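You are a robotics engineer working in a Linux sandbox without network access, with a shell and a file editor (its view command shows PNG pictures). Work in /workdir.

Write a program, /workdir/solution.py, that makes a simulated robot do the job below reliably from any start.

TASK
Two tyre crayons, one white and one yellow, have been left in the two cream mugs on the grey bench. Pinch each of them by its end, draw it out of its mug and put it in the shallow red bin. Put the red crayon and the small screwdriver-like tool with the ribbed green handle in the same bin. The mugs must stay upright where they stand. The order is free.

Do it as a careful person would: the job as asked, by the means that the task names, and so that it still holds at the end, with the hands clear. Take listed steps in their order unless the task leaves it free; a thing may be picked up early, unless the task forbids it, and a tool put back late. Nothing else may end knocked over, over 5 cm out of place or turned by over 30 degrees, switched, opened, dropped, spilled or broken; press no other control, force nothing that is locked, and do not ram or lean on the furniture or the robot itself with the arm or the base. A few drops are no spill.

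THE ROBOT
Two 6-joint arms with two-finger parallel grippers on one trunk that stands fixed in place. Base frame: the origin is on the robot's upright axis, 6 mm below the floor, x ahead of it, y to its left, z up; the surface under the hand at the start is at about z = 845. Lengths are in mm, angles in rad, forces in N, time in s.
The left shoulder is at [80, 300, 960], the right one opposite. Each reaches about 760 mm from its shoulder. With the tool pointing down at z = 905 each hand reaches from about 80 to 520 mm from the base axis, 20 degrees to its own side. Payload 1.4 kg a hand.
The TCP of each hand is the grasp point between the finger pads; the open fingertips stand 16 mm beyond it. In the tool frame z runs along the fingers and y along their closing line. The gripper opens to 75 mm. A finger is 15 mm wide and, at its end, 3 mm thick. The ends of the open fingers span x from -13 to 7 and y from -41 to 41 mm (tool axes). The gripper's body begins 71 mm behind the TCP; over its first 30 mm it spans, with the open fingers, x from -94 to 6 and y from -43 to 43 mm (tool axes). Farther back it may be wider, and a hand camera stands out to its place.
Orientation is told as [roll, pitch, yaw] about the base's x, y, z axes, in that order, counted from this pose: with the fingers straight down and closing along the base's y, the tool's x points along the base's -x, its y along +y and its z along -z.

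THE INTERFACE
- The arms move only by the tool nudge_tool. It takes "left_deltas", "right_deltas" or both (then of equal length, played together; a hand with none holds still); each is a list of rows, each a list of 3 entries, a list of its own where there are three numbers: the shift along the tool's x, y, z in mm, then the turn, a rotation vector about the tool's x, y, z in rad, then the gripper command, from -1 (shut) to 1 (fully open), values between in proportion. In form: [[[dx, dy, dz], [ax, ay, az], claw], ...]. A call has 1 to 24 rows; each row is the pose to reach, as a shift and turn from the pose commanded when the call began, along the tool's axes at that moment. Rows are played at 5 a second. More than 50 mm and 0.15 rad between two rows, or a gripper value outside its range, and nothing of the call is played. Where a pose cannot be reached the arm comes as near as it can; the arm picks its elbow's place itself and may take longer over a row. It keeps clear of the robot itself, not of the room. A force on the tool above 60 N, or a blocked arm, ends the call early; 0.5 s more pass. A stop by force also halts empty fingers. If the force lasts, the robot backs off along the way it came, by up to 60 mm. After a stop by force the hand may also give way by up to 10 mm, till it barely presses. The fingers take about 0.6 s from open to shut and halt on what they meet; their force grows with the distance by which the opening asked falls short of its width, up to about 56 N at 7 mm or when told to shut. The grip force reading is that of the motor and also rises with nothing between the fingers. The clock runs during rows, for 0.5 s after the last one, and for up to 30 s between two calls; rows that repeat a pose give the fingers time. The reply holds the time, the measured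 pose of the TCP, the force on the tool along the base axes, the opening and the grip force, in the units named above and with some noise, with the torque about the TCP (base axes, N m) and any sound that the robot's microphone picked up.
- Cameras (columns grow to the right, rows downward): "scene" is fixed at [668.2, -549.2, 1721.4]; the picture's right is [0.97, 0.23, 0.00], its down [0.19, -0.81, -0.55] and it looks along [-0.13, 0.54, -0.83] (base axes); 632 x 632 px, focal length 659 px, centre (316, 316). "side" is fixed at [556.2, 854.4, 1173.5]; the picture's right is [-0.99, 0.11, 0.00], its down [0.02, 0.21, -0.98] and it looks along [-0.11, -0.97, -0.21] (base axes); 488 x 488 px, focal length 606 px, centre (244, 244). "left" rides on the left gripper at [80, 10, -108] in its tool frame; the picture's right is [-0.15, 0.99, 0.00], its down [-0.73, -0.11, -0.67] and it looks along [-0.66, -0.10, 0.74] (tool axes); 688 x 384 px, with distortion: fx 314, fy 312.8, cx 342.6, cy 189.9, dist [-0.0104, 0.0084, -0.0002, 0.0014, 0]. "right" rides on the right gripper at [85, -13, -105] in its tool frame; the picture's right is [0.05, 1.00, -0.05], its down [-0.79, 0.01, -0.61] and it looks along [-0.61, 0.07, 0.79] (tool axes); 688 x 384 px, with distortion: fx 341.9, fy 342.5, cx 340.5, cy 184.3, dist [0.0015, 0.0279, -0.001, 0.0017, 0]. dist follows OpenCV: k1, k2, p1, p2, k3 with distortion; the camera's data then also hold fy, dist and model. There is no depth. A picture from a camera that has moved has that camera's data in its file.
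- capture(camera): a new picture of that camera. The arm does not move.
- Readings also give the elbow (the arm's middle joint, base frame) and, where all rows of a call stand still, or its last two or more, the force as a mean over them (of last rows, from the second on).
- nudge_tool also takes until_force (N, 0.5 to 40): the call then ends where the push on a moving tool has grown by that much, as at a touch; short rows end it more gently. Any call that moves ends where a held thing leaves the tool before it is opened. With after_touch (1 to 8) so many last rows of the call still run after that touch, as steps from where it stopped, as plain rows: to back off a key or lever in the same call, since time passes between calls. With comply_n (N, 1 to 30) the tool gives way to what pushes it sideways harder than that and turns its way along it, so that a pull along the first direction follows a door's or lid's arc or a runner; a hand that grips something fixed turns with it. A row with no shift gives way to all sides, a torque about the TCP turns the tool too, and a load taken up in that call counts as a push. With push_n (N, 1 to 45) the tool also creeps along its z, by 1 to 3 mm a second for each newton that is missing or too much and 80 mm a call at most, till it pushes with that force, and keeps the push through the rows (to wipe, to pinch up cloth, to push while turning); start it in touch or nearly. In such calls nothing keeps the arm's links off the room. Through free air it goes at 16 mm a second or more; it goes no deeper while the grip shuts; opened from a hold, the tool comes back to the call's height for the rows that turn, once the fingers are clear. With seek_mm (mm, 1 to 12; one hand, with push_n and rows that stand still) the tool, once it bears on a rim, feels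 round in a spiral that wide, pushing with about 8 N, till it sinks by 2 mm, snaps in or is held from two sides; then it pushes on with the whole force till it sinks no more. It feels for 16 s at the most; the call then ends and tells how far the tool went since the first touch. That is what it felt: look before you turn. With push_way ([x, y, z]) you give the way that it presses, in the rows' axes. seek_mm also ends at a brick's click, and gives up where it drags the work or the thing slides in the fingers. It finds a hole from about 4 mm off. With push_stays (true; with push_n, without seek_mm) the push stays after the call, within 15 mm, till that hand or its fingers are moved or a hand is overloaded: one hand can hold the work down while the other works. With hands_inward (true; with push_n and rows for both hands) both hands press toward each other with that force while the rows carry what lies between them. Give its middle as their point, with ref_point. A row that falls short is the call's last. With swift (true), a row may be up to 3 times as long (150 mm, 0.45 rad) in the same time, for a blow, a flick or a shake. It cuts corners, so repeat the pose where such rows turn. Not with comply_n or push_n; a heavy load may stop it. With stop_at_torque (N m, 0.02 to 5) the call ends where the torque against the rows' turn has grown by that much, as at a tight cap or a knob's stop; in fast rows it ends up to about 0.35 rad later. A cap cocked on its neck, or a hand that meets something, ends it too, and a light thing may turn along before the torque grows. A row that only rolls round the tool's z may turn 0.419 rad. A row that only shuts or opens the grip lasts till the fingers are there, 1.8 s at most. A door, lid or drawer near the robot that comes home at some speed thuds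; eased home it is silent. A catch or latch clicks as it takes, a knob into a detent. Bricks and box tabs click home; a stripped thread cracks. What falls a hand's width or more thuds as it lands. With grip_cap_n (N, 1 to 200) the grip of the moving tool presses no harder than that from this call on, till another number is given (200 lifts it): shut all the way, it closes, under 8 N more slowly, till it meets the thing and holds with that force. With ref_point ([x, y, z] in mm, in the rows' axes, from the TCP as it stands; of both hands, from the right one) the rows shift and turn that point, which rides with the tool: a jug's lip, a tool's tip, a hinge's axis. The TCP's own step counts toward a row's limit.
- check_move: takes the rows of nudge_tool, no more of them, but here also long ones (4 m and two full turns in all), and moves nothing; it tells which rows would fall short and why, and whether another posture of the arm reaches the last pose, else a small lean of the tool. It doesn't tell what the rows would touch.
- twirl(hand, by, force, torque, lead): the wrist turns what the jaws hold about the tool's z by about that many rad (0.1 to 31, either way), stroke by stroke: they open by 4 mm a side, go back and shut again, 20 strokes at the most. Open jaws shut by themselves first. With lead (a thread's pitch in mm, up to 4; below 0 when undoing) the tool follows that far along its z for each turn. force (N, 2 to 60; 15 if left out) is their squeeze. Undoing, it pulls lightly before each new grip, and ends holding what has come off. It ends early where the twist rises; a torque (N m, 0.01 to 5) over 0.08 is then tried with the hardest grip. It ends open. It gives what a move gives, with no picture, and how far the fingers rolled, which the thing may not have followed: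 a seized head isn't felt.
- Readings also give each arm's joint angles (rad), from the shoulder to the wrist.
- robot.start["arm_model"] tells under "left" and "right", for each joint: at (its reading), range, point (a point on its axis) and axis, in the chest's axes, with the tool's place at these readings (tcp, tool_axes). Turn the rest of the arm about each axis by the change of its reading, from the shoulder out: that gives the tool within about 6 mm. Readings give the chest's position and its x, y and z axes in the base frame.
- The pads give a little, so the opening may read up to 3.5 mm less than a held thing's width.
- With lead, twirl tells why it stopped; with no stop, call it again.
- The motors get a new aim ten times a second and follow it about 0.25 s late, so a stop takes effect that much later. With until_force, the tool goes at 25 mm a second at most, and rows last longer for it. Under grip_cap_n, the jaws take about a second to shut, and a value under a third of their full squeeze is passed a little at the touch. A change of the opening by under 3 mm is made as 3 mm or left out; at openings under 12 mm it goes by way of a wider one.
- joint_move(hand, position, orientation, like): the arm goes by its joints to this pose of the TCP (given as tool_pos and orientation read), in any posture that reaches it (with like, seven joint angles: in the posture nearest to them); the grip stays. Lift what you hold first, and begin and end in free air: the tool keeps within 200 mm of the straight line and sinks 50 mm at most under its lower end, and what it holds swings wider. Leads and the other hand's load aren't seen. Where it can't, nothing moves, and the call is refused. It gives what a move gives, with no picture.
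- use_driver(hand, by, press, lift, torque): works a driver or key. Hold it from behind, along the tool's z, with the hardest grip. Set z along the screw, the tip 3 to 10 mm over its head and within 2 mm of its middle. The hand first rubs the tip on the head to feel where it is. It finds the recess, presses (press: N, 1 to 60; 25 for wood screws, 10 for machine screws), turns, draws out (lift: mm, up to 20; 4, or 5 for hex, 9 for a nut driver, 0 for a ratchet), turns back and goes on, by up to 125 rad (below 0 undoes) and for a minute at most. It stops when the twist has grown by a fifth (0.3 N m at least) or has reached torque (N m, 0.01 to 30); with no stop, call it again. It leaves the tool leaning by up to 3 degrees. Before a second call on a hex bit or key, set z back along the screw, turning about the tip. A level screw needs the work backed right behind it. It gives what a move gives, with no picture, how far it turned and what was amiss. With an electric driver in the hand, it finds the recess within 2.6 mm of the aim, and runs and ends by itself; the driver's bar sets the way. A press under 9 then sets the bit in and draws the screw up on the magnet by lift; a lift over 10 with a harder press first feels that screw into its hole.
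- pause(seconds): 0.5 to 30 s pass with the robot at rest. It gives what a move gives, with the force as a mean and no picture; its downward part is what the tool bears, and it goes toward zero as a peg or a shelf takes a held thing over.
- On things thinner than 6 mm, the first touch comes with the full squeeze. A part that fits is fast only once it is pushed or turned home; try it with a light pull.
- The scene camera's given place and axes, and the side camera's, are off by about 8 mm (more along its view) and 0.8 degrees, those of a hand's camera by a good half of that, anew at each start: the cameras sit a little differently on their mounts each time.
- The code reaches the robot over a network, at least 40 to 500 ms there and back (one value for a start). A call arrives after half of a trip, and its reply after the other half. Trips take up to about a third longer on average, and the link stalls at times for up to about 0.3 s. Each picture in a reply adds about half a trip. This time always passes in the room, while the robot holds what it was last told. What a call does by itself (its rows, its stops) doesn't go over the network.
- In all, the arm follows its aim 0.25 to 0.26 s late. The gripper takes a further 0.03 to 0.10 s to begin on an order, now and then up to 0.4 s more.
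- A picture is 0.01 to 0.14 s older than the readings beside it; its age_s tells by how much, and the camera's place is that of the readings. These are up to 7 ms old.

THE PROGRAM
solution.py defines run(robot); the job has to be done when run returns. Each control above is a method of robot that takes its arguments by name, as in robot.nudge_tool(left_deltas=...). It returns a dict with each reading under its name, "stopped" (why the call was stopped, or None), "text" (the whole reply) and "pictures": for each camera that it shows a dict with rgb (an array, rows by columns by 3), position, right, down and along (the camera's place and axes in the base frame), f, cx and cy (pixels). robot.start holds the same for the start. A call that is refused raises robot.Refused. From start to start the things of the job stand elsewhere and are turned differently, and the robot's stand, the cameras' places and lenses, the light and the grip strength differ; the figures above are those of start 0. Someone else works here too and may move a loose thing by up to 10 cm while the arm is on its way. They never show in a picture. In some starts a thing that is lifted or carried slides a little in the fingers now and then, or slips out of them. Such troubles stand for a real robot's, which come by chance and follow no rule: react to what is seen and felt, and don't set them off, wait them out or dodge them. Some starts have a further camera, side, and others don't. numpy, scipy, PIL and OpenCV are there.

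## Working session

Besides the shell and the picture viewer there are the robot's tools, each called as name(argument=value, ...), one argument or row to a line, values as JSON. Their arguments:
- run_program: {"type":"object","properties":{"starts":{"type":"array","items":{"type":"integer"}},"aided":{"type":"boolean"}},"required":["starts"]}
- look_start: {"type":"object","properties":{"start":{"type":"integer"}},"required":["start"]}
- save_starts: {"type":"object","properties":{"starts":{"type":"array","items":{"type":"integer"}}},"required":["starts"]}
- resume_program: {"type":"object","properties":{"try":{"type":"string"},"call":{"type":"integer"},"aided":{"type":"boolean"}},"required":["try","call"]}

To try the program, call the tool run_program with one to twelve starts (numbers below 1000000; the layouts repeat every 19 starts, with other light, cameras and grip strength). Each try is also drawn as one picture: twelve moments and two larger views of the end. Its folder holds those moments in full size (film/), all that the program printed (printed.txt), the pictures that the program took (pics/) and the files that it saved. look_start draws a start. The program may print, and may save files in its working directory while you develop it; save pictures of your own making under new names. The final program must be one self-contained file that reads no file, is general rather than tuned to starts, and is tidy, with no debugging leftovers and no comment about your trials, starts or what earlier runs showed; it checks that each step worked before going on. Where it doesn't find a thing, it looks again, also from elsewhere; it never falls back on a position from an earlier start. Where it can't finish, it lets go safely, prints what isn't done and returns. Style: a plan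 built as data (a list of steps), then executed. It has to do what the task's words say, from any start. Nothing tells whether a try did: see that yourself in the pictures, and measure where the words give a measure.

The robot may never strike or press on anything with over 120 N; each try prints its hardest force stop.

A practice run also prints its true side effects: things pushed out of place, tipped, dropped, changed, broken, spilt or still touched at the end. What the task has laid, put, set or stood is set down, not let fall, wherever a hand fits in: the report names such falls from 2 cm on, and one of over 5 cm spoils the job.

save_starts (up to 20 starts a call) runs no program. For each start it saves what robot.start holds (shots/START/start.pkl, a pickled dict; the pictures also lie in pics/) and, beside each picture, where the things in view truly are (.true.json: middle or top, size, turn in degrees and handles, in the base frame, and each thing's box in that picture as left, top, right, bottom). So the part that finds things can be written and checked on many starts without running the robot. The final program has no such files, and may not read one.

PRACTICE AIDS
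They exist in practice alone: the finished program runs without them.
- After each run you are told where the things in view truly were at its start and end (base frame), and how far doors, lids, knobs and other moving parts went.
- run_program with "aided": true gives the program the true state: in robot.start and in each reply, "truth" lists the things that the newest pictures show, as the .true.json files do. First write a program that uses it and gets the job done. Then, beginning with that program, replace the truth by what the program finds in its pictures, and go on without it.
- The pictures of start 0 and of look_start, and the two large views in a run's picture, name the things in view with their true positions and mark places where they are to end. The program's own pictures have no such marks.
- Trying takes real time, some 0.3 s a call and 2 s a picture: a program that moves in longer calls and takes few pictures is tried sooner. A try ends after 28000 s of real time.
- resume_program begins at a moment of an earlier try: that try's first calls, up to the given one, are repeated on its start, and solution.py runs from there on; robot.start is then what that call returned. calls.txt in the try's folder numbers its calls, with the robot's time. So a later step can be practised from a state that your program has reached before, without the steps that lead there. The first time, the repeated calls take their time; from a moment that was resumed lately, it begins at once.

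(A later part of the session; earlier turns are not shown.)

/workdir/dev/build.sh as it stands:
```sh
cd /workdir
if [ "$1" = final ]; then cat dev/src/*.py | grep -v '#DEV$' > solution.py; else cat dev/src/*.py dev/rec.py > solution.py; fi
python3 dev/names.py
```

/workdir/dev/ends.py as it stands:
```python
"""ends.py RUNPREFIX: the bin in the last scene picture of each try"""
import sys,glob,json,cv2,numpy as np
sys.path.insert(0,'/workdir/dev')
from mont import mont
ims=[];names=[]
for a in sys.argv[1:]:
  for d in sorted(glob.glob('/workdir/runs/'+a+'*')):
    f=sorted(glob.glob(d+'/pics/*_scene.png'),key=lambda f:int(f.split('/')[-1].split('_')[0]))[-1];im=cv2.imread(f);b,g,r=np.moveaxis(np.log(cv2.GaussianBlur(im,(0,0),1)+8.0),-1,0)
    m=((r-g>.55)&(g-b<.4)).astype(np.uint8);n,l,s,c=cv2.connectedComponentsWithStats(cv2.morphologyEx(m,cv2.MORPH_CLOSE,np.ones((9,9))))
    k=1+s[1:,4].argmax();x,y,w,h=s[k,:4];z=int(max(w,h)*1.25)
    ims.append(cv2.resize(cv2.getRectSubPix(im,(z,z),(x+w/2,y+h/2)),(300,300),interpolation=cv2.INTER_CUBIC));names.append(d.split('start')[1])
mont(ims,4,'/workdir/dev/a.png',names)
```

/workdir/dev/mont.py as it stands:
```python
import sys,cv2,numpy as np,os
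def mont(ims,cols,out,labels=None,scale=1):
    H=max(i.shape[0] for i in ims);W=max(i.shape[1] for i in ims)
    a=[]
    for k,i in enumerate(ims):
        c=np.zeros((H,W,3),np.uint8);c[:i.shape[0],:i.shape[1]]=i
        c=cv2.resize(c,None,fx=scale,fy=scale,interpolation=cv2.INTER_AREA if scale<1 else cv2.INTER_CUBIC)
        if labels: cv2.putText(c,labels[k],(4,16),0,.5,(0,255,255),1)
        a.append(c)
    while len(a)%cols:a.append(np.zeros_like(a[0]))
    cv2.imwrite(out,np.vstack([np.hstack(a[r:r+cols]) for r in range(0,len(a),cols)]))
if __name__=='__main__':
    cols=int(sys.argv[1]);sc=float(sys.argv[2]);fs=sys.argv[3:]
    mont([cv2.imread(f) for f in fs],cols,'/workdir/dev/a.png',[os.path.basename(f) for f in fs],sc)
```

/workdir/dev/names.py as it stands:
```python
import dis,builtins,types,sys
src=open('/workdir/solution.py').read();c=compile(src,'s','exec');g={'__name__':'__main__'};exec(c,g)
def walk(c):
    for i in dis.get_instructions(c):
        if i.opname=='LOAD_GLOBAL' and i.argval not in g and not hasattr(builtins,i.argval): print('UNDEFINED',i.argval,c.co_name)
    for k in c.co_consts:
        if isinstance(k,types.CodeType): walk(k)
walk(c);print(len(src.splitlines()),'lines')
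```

View /workdir/dev/a.png

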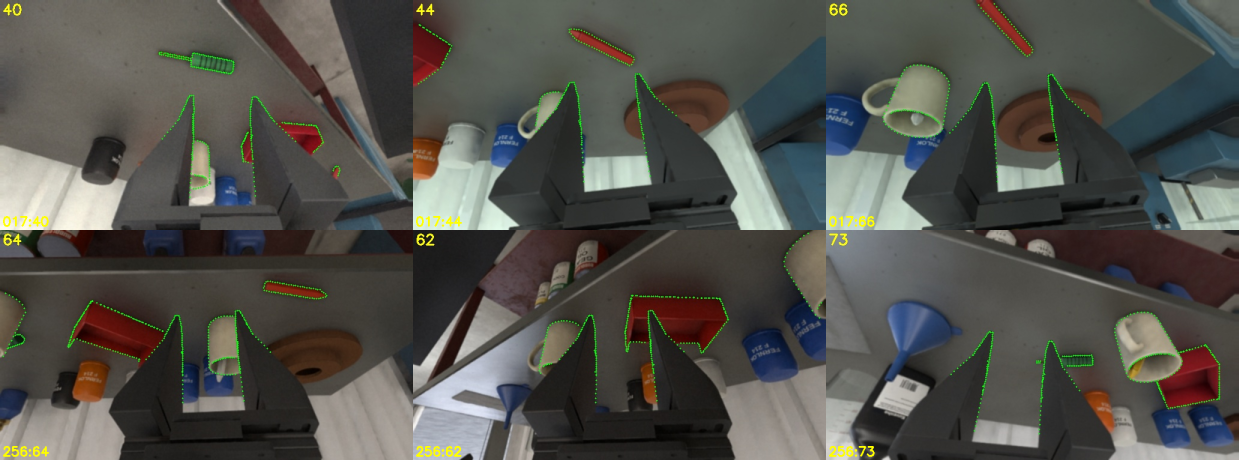

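```bash
cd /workdir && sh dev/build.sh final && awk 'length>120{print FNR": "length}' solution.py; grep -c "DEV" solution.py; cp solution.py dev/final_c.py; rm -rf /tmp/ag_*; rm -f runs/042_*/log.pkl; df -h /workdir | tail -1
```

```text
1720 lines
0
/dev/vda        252G  5.2G   76G   7% /
```

run_program(
  starts=[1027,1028,1029,1030,1031,1032,1033,1034,1035,1036],
)

```text
start 1027: the program ran to its end; ended at 393 s after 225 calls; force stops 0; side effects: none; picture: runs/043_start1027/film.png
truly, at the start (base frame, mm): tyre crayon middle [474.0, 386.0, 844.0], turned -35.0 degrees; parts bin middle [489.0, 111.0, 860.0], turned -166.0 degrees; tyre crayon middle [527.0, 240.0, 900.0], turned -145.0 degrees; valve core driver middle [523.0, -215.0, 847.0], turned 70.0 degrees; tyre crayon middle [505.0, -10.0, 895.0], turned -76.0 degrees; mug middle [515.0, 259.0, 883.0], turned 163.0 degrees; mug middle [492.0, -17.0, 883.0], turned -140.0 degrees; funnel middle [525.0, -443.0, 898.0], turned 44.0 degrees; oil filter middle [626.0, -137.0, 882.0], turned -92.0 degrees; motor oil bottle middle [638.0, -460.0, 947.0], turned 96.0 degrees; brake disc middle [574.0, 624.0, 859.0], turned -98.0 degrees; lid middle [638.0, -460.0, 1051.0], turned 96.0 degrees; shop rag middle [506.0, -650.0, 837.0], its own corners [[625.0, -708.0, 837.0], [625.0, -706.0, 838.0], [386.0, -699.0, 838.0], [385.0, -701.0, 837.0]], 51% lying open; oil filter middle [644.0, -1.0, 882.0], turned -52.0 degrees; oil can middle [775.0, -390.0, 929.0], turned -46.0 degrees; oil filter middle [643.0, 350.0, 882.0], turned -107.0 degrees
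truly, at the end (base frame, mm): tyre crayon middle [487.0, 99.0, 846.0], turned -1.0 degrees; parts bin middle [490.0, 113.0, 860.0], turned -167.0 degrees; tyre crayon middle [483.0, 73.0, 846.0], turned 12.0 degrees; valve core driver middle [473.0, 127.0, 853.0], turned -8.0 degrees; tyre crayon middle [512.0, 129.0, 846.0], turned 152.0 degrees; mug middle [515.0, 259.0, 883.0], turned 163.0 degrees; mug middle [492.0, -18.0, 883.0], turned -140.0 degrees; funnel middle [525.0, -443.0, 898.0], turned 44.0 degrees; lid middle [638.0, -460.0, 1051.0], turned 96.0 degrees; oil filter middle [643.0, 350.0, 882.0], turned -107.0 degrees; motor oil bottle middle [638.0, -460.0, 947.0], turned 96.0 degrees; oil filter middle [626.0, -137.0, 882.0], turned -92.0 degrees

start 1028: the program ran to its end; ended at 434 s after 256 calls; force stops 0; side effects: none; picture: runs/043_start1028/film.png
truly, at the start (base frame, mm): tyre crayon middle [521.0, 208.0, 841.0], turned -174.0 degrees; parts bin middle [670.0, -19.0, 856.0], turned -82.0 degrees; tyre crayon middle [479.0, 57.0, 895.0], turned -131.0 degrees; valve core driver middle [399.0, -269.0, 843.0], turned 179.0 degrees; tyre crayon middle [588.0, -241.0, 896.0], turned 137.0 degrees; mug middle [495.0, 54.0, 880.0], turned -52.0 degrees; mug middle [615.0, -234.0, 880.0], turned 49.0 degrees; funnel middle [410.0, -560.0, 895.0], turned 142.0 degrees; motor oil bottle middle [567.0, -560.0, 944.0], turned 71.0 degrees; brake disc middle [647.0, 536.0, 855.0], turned -75.0 degrees; oil can middle [708.0, -476.0, 925.0], turned -141.0 degrees; lid middle [567.0, -560.0, 1048.0], turned 71.0 degrees; oil filter middle [818.0, -311.0, 879.0], turned -47.0 degrees; oil filter middle [815.0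, 226.0, 879.0], turned -132.0 degrees; shop rag middle [430.0, -736.0, 834.0], its own corners [[546.0, -801.0, 833.0], [546.0, -798.0, 835.0], [308.0, -777.0, 835.0], [307.0, -779.0, 833.0]], 51% lying open; oil filter middle [830.0, -208.0, 879.0], turned -140.0 degrees
truly, at the end (base frame, mm): tyre crayon middle [679.0, -32.0, 852.0], turned 82.0 degrees; parts bin middle [661.0, -22.0, 856.0], turned -89.0 degrees; tyre crayon middle [667.0, -11.0, 842.0], turned -126.0 degrees; valve core driver middle [700.0, -21.0, 849.0], turned 89.0 degrees; tyre crayon middle [631.0, -16.0, 842.0], turned -102.0 degrees; mug middle [494.0, 55.0, 880.0], turned -53.0 degrees; mug middle [615.0, -234.0, 880.0], turned 49.0 degrees; funnel middle [410.0, -560.0, 895.0], turned 142.0 degrees; lid middle [567.0, -560.0, 1048.0], turned 71.0 degrees; motor oil bottle middle [567.0, -560.0, 944.0], turned 71.0 degrees

start 1029: the program ran to its end; ended at 588 s after 324 calls; force stops 0; side effects: none; picture: runs/043_start1029/film.png
truly, at the start (base frame, mm): tyre crayon middle [542.0, 252.0, 851.0], turned -133.0 degrees; parts bin middle [465.0, 38.0, 867.0], turned 99.0 degrees; tyre crayon middle [659.0, 158.0, 901.0], turned -168.0 degrees; valve core driver middle [548.0, -351.0, 853.0], turned -6.0 degrees; tyre crayon middle [466.0, -166.0, 906.0], turned 137.0 degrees; mug middle [665.0, 143.0, 890.0], turned -86.0 degrees; mug middle [492.0, -158.0, 890.0], turned 52.0 degrees; funnel middle [415.0, -481.0, 905.0], turned 69.0 degrees; brake disc middle [580.0, 520.0, 865.0], turned -47.0 degrees; motor oil bottle middle [605.0, -515.0, 954.0], turned 36.0 degrees; lid middle [605.0, -515.0, 1058.0], turned 36.0 degrees; oil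 filter middle [775.0, -167.0, 889.0], turned -133.0 degrees; shop rag middle [452.0, -706.0, 844.0], its own corners [[568.0, -773.0, 843.0], [567.0, -771.0, 845.0], [330.0, -746.0, 845.0], [328.0, -748.0, 843.0]], 51% lying open; oil can middle [798.0, -466.0, 935.0], turned -128.0 degrees; oil filter middle [827.0, -303.0, 889.0], turned -95.0 degrees
truly, at the end (base frame, mm): tyre crayon middle [466.0, 30.0, 853.0], turned 78.0 degrees; parts bin middle [470.0, 38.0, 867.0], turned 98.0 degrees; tyre crayon middle [441.0, 27.0, 853.0], turned 85.0 degrees; valve core driver middle [497.0, 35.0, 855.0], turned 98.0 degrees; tyre crayon middle [513.0, 49.0, 854.0], turned 98.0 degrees; mug middle [666.0, 143.0, 890.0], turned -87.0 degrees; mug middle [492.0, -158.0, 890.0], turned 52.0 degrees; funnel middle [415.0, -481.0, 905.0], turned 69.0 degrees; lid middle [605.0, -515.0, 1058.0], turned 36.0 degrees; motor oil bottle middle [605.0, -515.0, 954.0], turned 36.0 degrees; brake disc middle [580.0, 520.0, 865.0], turned -47.0 degrees
stand_up: the left arm was stopped: stopped in row 2 (left hand): the held thing left the tool; the commanded pose is now the measured one
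grasp: the green tool has moved

start 1030: the program ran to its end; ended at 469 s after 273 calls; force stops 0; side effects: none; picture: runs/043_start1030/film.png
truly, at the start (base frame, mm): tyre crayon middle [509.0, 271.0, 842.0], turned 174.0 degrees; parts bin middle [577.0, 0.0, 857.0], turned -178.0 degrees; tyre crayon middle [459.0, 201.0, 896.0], turned -169.0 degrees; valve core driver middle [484.0, -241.0, 844.0], turned -155.0 degrees; tyre crayon middle [653.0, -162.0, 897.0], turned 25.0 degrees; mug middle [468.0, 191.0, 881.0], turned -102.0 degrees; mug middle [644.0, -189.0, 881.0], turned -84.0 degrees; funnel middle [516.0, -507.0, 896.0], turned 65.0 degrees; oil filter middle [733.0, -287.0, 880.0], turned -128.0 degrees; brake disc middle [589.0, 495.0, 856.0], turned -149.0 degrees; motor oil bottle middle [591.0, -614.0, 945.0], turned 72.0 degrees; lid middle [591.0, -614.0, 1049.0], turned 72.0 degrees; oil filter middle [800.0, -163.0, 880.0], turned -124.0 degrees; oil can middle [732.0, -531.0, 926.0], turned -74.0 degrees
truly, at the end (base frame, mm): tyre crayon middle [583.0, -27.0, 851.0], turned -172.0 degrees; parts bin middle [578.0, 0.0, 857.0], turned -178.0 degrees; tyre crayon middle [592.0, 7.0, 844.0], turned -142.0 degrees; valve core driver middle [553.0, 1.0, 846.0], turned -138.0 degrees; tyre crayon middle [592.0, -40.0, 844.0], turned -178.0 degrees; mug middle [467.0, 191.0, 881.0], turned -102.0 degrees; mug middle [644.0, -189.0, 881.0], turned -84.0 degrees; funnel middle [516.0, -507.0, 896.0], turned 65.0 degrees; brake disc middle [589.0, 495.0, 856.0], turned -149.0 degrees; lid middle [591.0, -614.0, 1049.0], turned 72.0 degrees
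grasp: the green tool is not to be seen where it was

start 1031: the program ran to its end; ended at 337 s after 217 calls; force stops 0; side effects: none; picture: runs/043_start1031/film.png
truly, at the start (base frame, mm): tyre crayon middle [401.0, 256.0, 839.0], turned 93.0 degrees; parts bin middle [416.0, 41.0, 854.0], turned 152.0 degrees; tyre crayon middle [550.0, 207.0, 895.0], turned 91.0 degrees; valve core driver middle [403.0, -195.0, 841.0], turned -161.0 degrees; tyre crayon middle [578.0, -120.0, 894.0], turned -4.0 degrees; mug middle [572.0, 209.0, 878.0], turned 42.0 degrees; mug middle [566.0, -141.0, 878.0], turned -79.0 degrees; funnel middle [457.0, -480.0, 893.0], turned 45.0 degrees; brake disc middle [583.0, 509.0, 853.0], turned -87.0 degrees; motor oil bottle middle [659.0, -464.0, 942.0], turned 147.0 degrees; lid middle [659.0, -464.0, 1046.0], turned 147.0 degrees; shop rag middle [544.0, -681.0, 832.0], its own corners [[666.0, -733.0, 831.0], [666.0, -730.0, 833.0], [427.0, -734.0, 833.0], [426.0, -737.0, 831.0]], 51% lying open; oil filter middle [810.0, 329.0, 877.0], turned -123.0 degrees
truly, at the end (base frame, mm): tyre crayon middle [422.0, 44.0, 841.0], turned -32.0 degrees; parts bin middle [416.0, 41.0, 854.0], turned 152.0 degrees; tyre crayon middle [418.0, 77.0, 841.0], turned -33.0 degrees; valve core driver middle [413.0, 25.0, 843.0], turned -34.0 degrees; tyre crayon middle [406.0, 1.0, 841.0], turned 150.0 degrees; mug middle [572.0, 209.0, 878.0], turned 42.0 degrees; mug middle [566.0, -141.0, 878.0], turned -79.0 degrees; funnel middle [457.0, -480.0, 893.0], turned 45.0 degrees; lid middle [659.0, -464.0, 1046.0], turned 147.0 degrees; brake disc middle [583.0, 509.0, 853.0], turned -87.0 degrees; motor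 oil bottle middle [659.0, -464.0, 942.0], turned 147.0 degrees

start 1032: the program ran to its end; ended at 403 s after 263 calls; force stops 0; side effects: none; picture: runs/043_start1032/film.png
truly, at the start (base frame, mm): tyre crayon middle [415.0, 347.0, 844.0], turned -134.0 degrees; parts bin middle [556.0, 89.0, 859.0], turned -149.0 degrees; tyre crayon middle [555.0, 308.0, 900.0], turned 113.0 degrees; valve core driver middle [474.0, -175.0, 846.0], turned 14.0 degrees; tyre crayon middle [710.0, -107.0, 894.0], turned 78.0 degrees; mug middle [577.0, 303.0, 883.0], turned 30.0 degrees; mug middle [723.0, -106.0, 883.0], turned 15.0 degrees; funnel middle [477.0, -407.0, 898.0], turned 150.0 degrees; brake disc middle [511.0, 572.0, 858.0], turned -70.0 degrees; motor oil bottle middle [693.0, -465.0, 947.0], turned 142.0 degrees; lid middle [693.0, -465.0, 1051.0], turned 142.0 degrees; shop rag middle [575.0, -655.0, 837.0], its own corners [[700.0, -701.0, 836.0], [699.0, -698.0, 838.0], [461.0, -715.0, 838.0], [460.0, -718.0, 836.0]], 51% lying open; oil can middle [787.0, -302.0, 928.0], turned -57.0 degrees; oil filter middle [802.0, 342.0, 882.0], turned -94.0 degrees; oil filter middle [802.0, 239.0, 882.0], turned -102.0 degrees
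truly, at the end (base frame, mm): tyre crayon middle [545.0, 103.0, 845.0], turned 31.0 degrees; parts bin middle [564.0, 89.0, 859.0], turned -149.0 degrees; tyre crayon middle [570.0, 64.0, 845.0], turned 44.0 degrees; valve core driver middle [540.0, 122.0, 848.0], turned 31.0 degrees; tyre crayon middle [577.0, 98.0, 845.0], turned -146.0 degrees; mug middle [577.0, 303.0, 883.0], turned 30.0 degrees; mug middle [724.0, -105.0, 883.0], turned 15.0 degrees; funnel middle [477.0, -407.0, 898.0], turned 150.0 degrees; brake disc middle [511.0, 572.0, 858.0], turned -70.0 degrees; lid middle [693.0, -465.0, 1051.0], turned 142.0 degrees

start 1033: the program ran to its end; ended at 383 s after 230 calls; force stops 0; side effects: none; picture: runs/043_start1033/film.png
truly, at the start (base frame, mm): tyre crayon middle [415.0, 390.0, 854.0], turned 86.0 degrees; parts bin middle [459.0, 69.0, 870.0], turned -12.0 degrees; tyre crayon middle [440.0, 229.0, 909.0], turned 45.0 degrees; valve core driver middle [468.0, -196.0, 856.0], turned -12.0 degrees; tyre crayon middle [370.0, -107.0, 904.0], turned -29.0 degrees; mug middle [410.0, 227.0, 893.0], turned 162.0 degrees; mug middle [364.0, -123.0, 893.0], turned -95.0 degrees; funnel middle [521.0, -402.0, 908.0], turned 88.0 degrees; brake disc middle [538.0, 549.0, 868.0], turned -86.0 degrees; oil filter middle [609.0, 330.0, 892.0], turned -113.0 degrees; motor oil bottle middle [675.0, -458.0, 957.0], turned 141.0 degrees; oil filter middle [629.0, 170.0, 892.0], turned -94.0 degrees; oil filter middle [698.0, -110.0, 892.0], turned -91.0 degrees; oil can middle [773.0, -305.0, 938.0], turned -127.0 degrees; oil filter middle [630.0, -14.0, 892.0], turned -79.0 degrees; lid middle [675.0, -458.0,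 1061.0], turned 141.0 degrees
truly, at the end (base frame, mm): tyre crayon middle [446.0, 85.0, 862.0], turned -165.0 degrees; parts bin middle [459.0, 69.0, 870.0], turned -12.0 degrees; tyre crayon middle [482.0, 65.0, 856.0], turned -148.0 degrees; valve core driver middle [461.0, 110.0, 859.0], turned -5.0 degrees; tyre crayon middle [443.0, 66.0, 856.0], turned 26.0 degrees; mug middle [410.0, 227.0, 893.0], turned 162.0 degrees; mug middle [364.0, -123.0, 893.0], turned -95.0 degrees; funnel middle [521.0, -402.0, 908.0], turned 88.0 degrees; oil filter middle [609.0, 330.0, 892.0], turned -113.0 degrees; oil filter middle [629.0, 170.0, 892.0], turned -94.0 degrees; lid middle [675.0, -458.0, 1061.0], turned 141.0 degrees; brake disc middle [538.0, 549.0, 868.0], turned -86.0 degrees; motor oil bottle middle [675.0, -458.0, 957.0], turned 141.0 degrees
grasp: the green tool has moved
lay: the red bin has moved

start 1034: the program ran to its end; ended at 360 s after 221 calls; force stops 0; side effects: none; picture: runs/043_start1034/film.png
truly, at the start (base frame, mm): tyre crayon middle [474.0, 255.0, 840.0], turned -128.0 degrees; parts bin middle [571.0, -26.0, 856.0], turned -48.0 degrees; tyre crayon middle [634.0, 198.0, 895.0], turned -51.0 degrees; valve core driver middle [513.0, -356.0, 843.0], turned -36.0 degrees; tyre crayon middle [684.0, -206.0, 896.0], turned 36.0 degrees; mug middle [639.0, 215.0, 879.0], turned 23.0 degrees; mug middle [697.0, -190.0, 879.0], turned 45.0 degrees; brake disc middle [562.0, 517.0, 855.0], turned -101.0 degrees; funnel middle [570.0, -535.0, 894.0], turned 89.0 degrees; oil filter middle [803.0, 300.0, 878.0], turned -136.0 degrees
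truly, at the end (base frame, mm): tyre crayon middle [592.0, -36.0, 843.0], turned 100.0 degrees; parts bin middle [572.0, -25.0, 856.0], turned -48.0 degrees; tyre crayon middle [575.0, -40.0, 842.0], turned 99.0 degrees; valve core driver middle [607.0, -6.0, 845.0], turned 127.0 degrees; tyre crayon middle [552.0, -14.0, 842.0], turned -88.0 degrees; mug middle [639.0, 215.0, 879.0], turned 24.0 degrees; mug middle [697.0, -190.0, 879.0], turned 45.0 degrees; brake disc middle [562.0, 517.0, 855.0], turned -101.0 degrees; funnel middle [570.0, -535.0, 894.0], turned 89.0 degrees
grasp: the red crayon has moved

start 1035: the program ran to its end; ended at 553 s after 272 calls; force stops 0; side effects: none; picture: runs/043_start1035/film.png
truly, at the start (base frame, mm): tyre crayon middle [365.0, 442.0, 844.0], turned 72.0 degrees; parts bin middle [450.0, 96.0, 860.0], turned 44.0 degrees; tyre crayon middle [477.0, 325.0, 898.0], turned -4.0 degrees; valve core driver middle [460.0, -185.0, 846.0], turned -74.0 degrees; tyre crayon middle [342.0, -88.0, 894.0], turned -55.0 degrees; mug middle [468.0, 341.0, 883.0], turned 74.0 degrees; mug middle [333.0, -98.0, 883.0], turned -120.0 degrees; funnel middle [427.0, -474.0, 898.0], turned 88.0 degrees; oil filter middle [677.0, -151.0, 882.0], turned -46.0 degrees; oil filter middle [618.0, 300.0, 882.0], turned -39.0 degrees; motor oil bottle middle [616.0, -542.0, 947.0], turned 57.0 degrees; oil filter middle [618.0, -48.0, 882.0], turned -112.0 degrees; lid middle [616.0, -542.0, 1051.0], turned 57.0 degrees; shop rag middle [422.0, -668.0, 837.0], its own corners [[537.0, -735.0, 836.0], [537.0, -732.0, 838.0], [299.0, -707.0, 838.0], [298.0, -709.0, 836.0]], 51% lying open; oil filter middle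 [664.0, 207.0, 882.0], turned -79.0 degrees; brake disc middle [632.0, 532.0, 858.0], turned -118.0 degrees
truly, at the end (base frame, mm): tyre crayon middle [461.0, 94.0, 845.0], turned 45.0 degrees; parts bin middle [450.0, 96.0, 860.0], turned 44.0 degrees; tyre crayon middle [479.0, 85.0, 845.0], turned -136.0 degrees; valve core driver middle [434.0, 101.0, 848.0], turned 43.0 degrees; tyre crayon middle [423.0, 119.0, 845.0], turned 38.0 degrees; mug middle [468.0, 341.0, 883.0], turned 74.0 degrees; mug middle [333.0, -98.0, 883.0], turned -120.0 degrees; funnel middle [427.0, -474.0, 898.0], turned 88.0 degrees; oil filter middle [618.0, 300.0, 882.0], turned -39.0 degrees; lid middle [616.0, -542.0, 1051.0], turned 57.0 degrees; motor oil bottle middle [616.0, -542.0, 947.0], turned 57.0 degrees; oil filter middle [664.0, 207.0, 882.0], turned -79.0 degrees

start 1036: the program ran to its end; ended at 402 s after 249 calls; force stops 0; side effects: none; picture: runs/043_start1036/film.png
truly, at the start (base frame, mm): tyre crayon middle [307.0, 481.0, 843.0], turned -111.0 degrees; parts bin middle [364.0, 163.0, 859.0], turned -48.0 degrees; tyre crayon middle [471.0, 408.0, 893.0], turned -165.0 degrees; valve core driver middle [366.0, -134.0, 845.0], turned -52.0 degrees; tyre crayon middle [566.0, 56.0, 897.0], turned -52.0 degrees; mug middle [478.0, 394.0, 882.0], turned -79.0 degrees; mug middle [551.0, 49.0, 882.0], turned -108.0 degrees; funnel middle [512.0, -412.0, 897.0], turned 144.0 degrees; brake disc middle [489.0, 702.0, 857.0], turned -28.0 degrees; motor oil bottle middle [662.0, -437.0, 946.0], turned 47.0 degrees; shop rag middle [536.0, -582.0, 836.0], its own corners [[663.0, -622.0, 835.0], [662.0, -620.0, 837.0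], [425.0, -647.0, 837.0], [424.0, -649.0, 835.0]], 51% lying open; lid middle [662.0, -437.0, 1050.0], turned 47.0 degrees; oil can middle [757.0, -303.0, 927.0], turned -68.0 degrees; oil filter middle [715.0, -82.0, 881.0], turned -137.0 degrees
truly, at the end (base frame, mm): tyre crayon middle [359.0, 148.0, 845.0], turned 135.0 degrees; parts bin middle [363.0, 162.0, 859.0], turned -48.0 degrees; tyre crayon middle [332.0, 146.0, 845.0], turned -47.0 degrees; valve core driver middle [368.0, 173.0, 847.0], turned -36.0 degrees; tyre crayon middle [378.0, 190.0, 845.0], turned -43.0 degrees; mug middle [478.0, 394.0, 882.0], turned -79.0 degrees; mug middle [552.0, 49.0, 882.0], turned -108.0 degrees; funnel middle [512.0, -412.0, 897.0], turned 144.0 degrees; oil filter middle [625.0, 296.0, 881.0], turned -81.0 degrees; lid middle [662.0, -437.0, 1050.0], turned 47.0 degrees; oil filter middle [633.0, 188.0, 881.0], turned -34.0 degrees; motor oil bottle middle [662.0, -437.0, 946.0], turned 47.0 degrees; shop rag middle [536.0, -582.0, 836.0], its own corners [[663.0, -622.0, 835.0], [662.0, -620.0, 837.0], [425.0, -647.0, 837.0], [424.0, -649.0, 835.0]], 51% lying open; oil filter middle [656.0, 453.0, 881.0], turned -101.0 degrees
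```

```bash
cd /workdir && cmp solution.py dev/final_c.py && echo same && python3 dev/ends.py 043 && ls && wc -l solution.py
```

```text
same
dev
fault.txt
pics
runs
shots
solution.py
start0
1720 solution.py
```

View /workdir/dev/a.png

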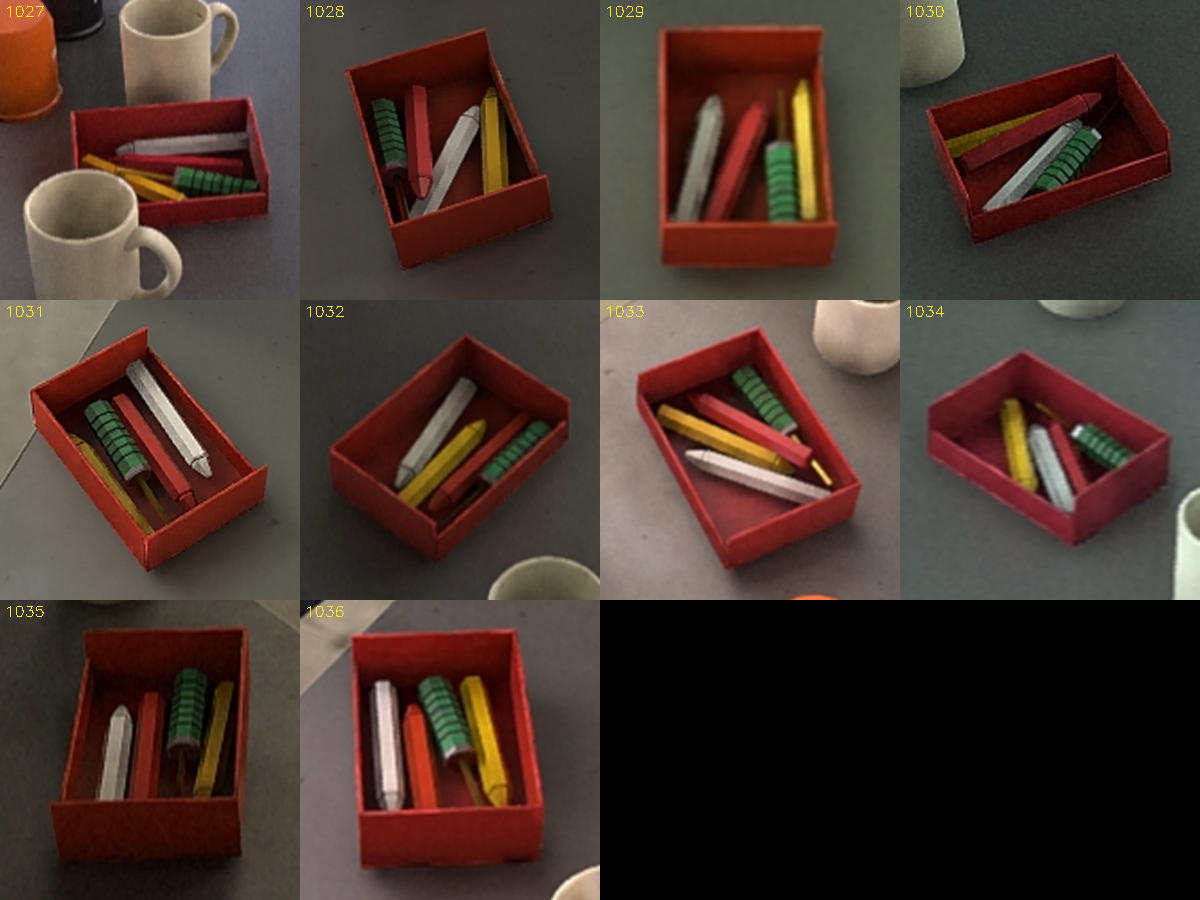

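```bash
cd /workdir && ls runs | tail -5; ls runs/* | tail -30; cat fault.txt | head -20; cat dev/ends.py
```

```text
043_start1033
043_start1034
043_start1035
043_start1036
x024_start108
ov_088.jpg
ov_090.jpg
ov_092.jpg
ov_096.jpg
ov_097.jpg
ov_100.jpg
ov_102.jpg
ov_104.jpg
ov_106.jpg
ov_113.jpg
ov_115.jpg
ov_117.jpg
ov_119.jpg
ov_121.jpg
ov_123.jpg
ov_125.jpg
ov_130.jpg
ov_136.jpg
ov_142.jpg
ov_146.jpg
ov_148.jpg
ov_150.jpg
ov_164.jpg
ov_165.jpg
ov_167.jpg
ov_169.jpg
ov_171.jpg
ov_177.jpg
printed.txt
solution.py
"""ends.py RUNPREFIX: the bin in the last scene picture of each try"""
import sys,glob,json,cv2,numpy as np
sys.path.insert(0,'/workdir/dev')
from mont import mont
ims=[];names=[]
for a in sys.argv[1:]:
  for d in sorted(glob.glob('/workdir/runs/'+a+'*')):
    f=sorted(glob.glob(d+'/pics/*_scene.png'),key=lambda f:int(f.split('/')[-1].split('_')[0]))[-1];im=cv2.imread(f);b,g,r=np.moveaxis(np.log(cv2.GaussianBlur(im,(0,0),1)+8.0),-1,0)
    m=((r-g>.55)&(g-b<.4)).astype(np.uint8);n,l,s,c=cv2.connectedComponentsWithStats(cv2.morphologyEx(m,cv2.MORPH_CLOSE,np.ones((9,9))))
    k=1+s[1:,4].argmax();x,y,w,h=s[k,:4];z=int(max(w,h)*1.25)
    ims.append(cv2.resize(cv2.getRectSubPix(im,(z,z),(x+w/2,y+h/2)),(300,300),interpolation=cv2.INTER_CUBIC));names.append(d.split('start')[1])
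mont(ims,4,'/workdir/dev/a.png',names)
```

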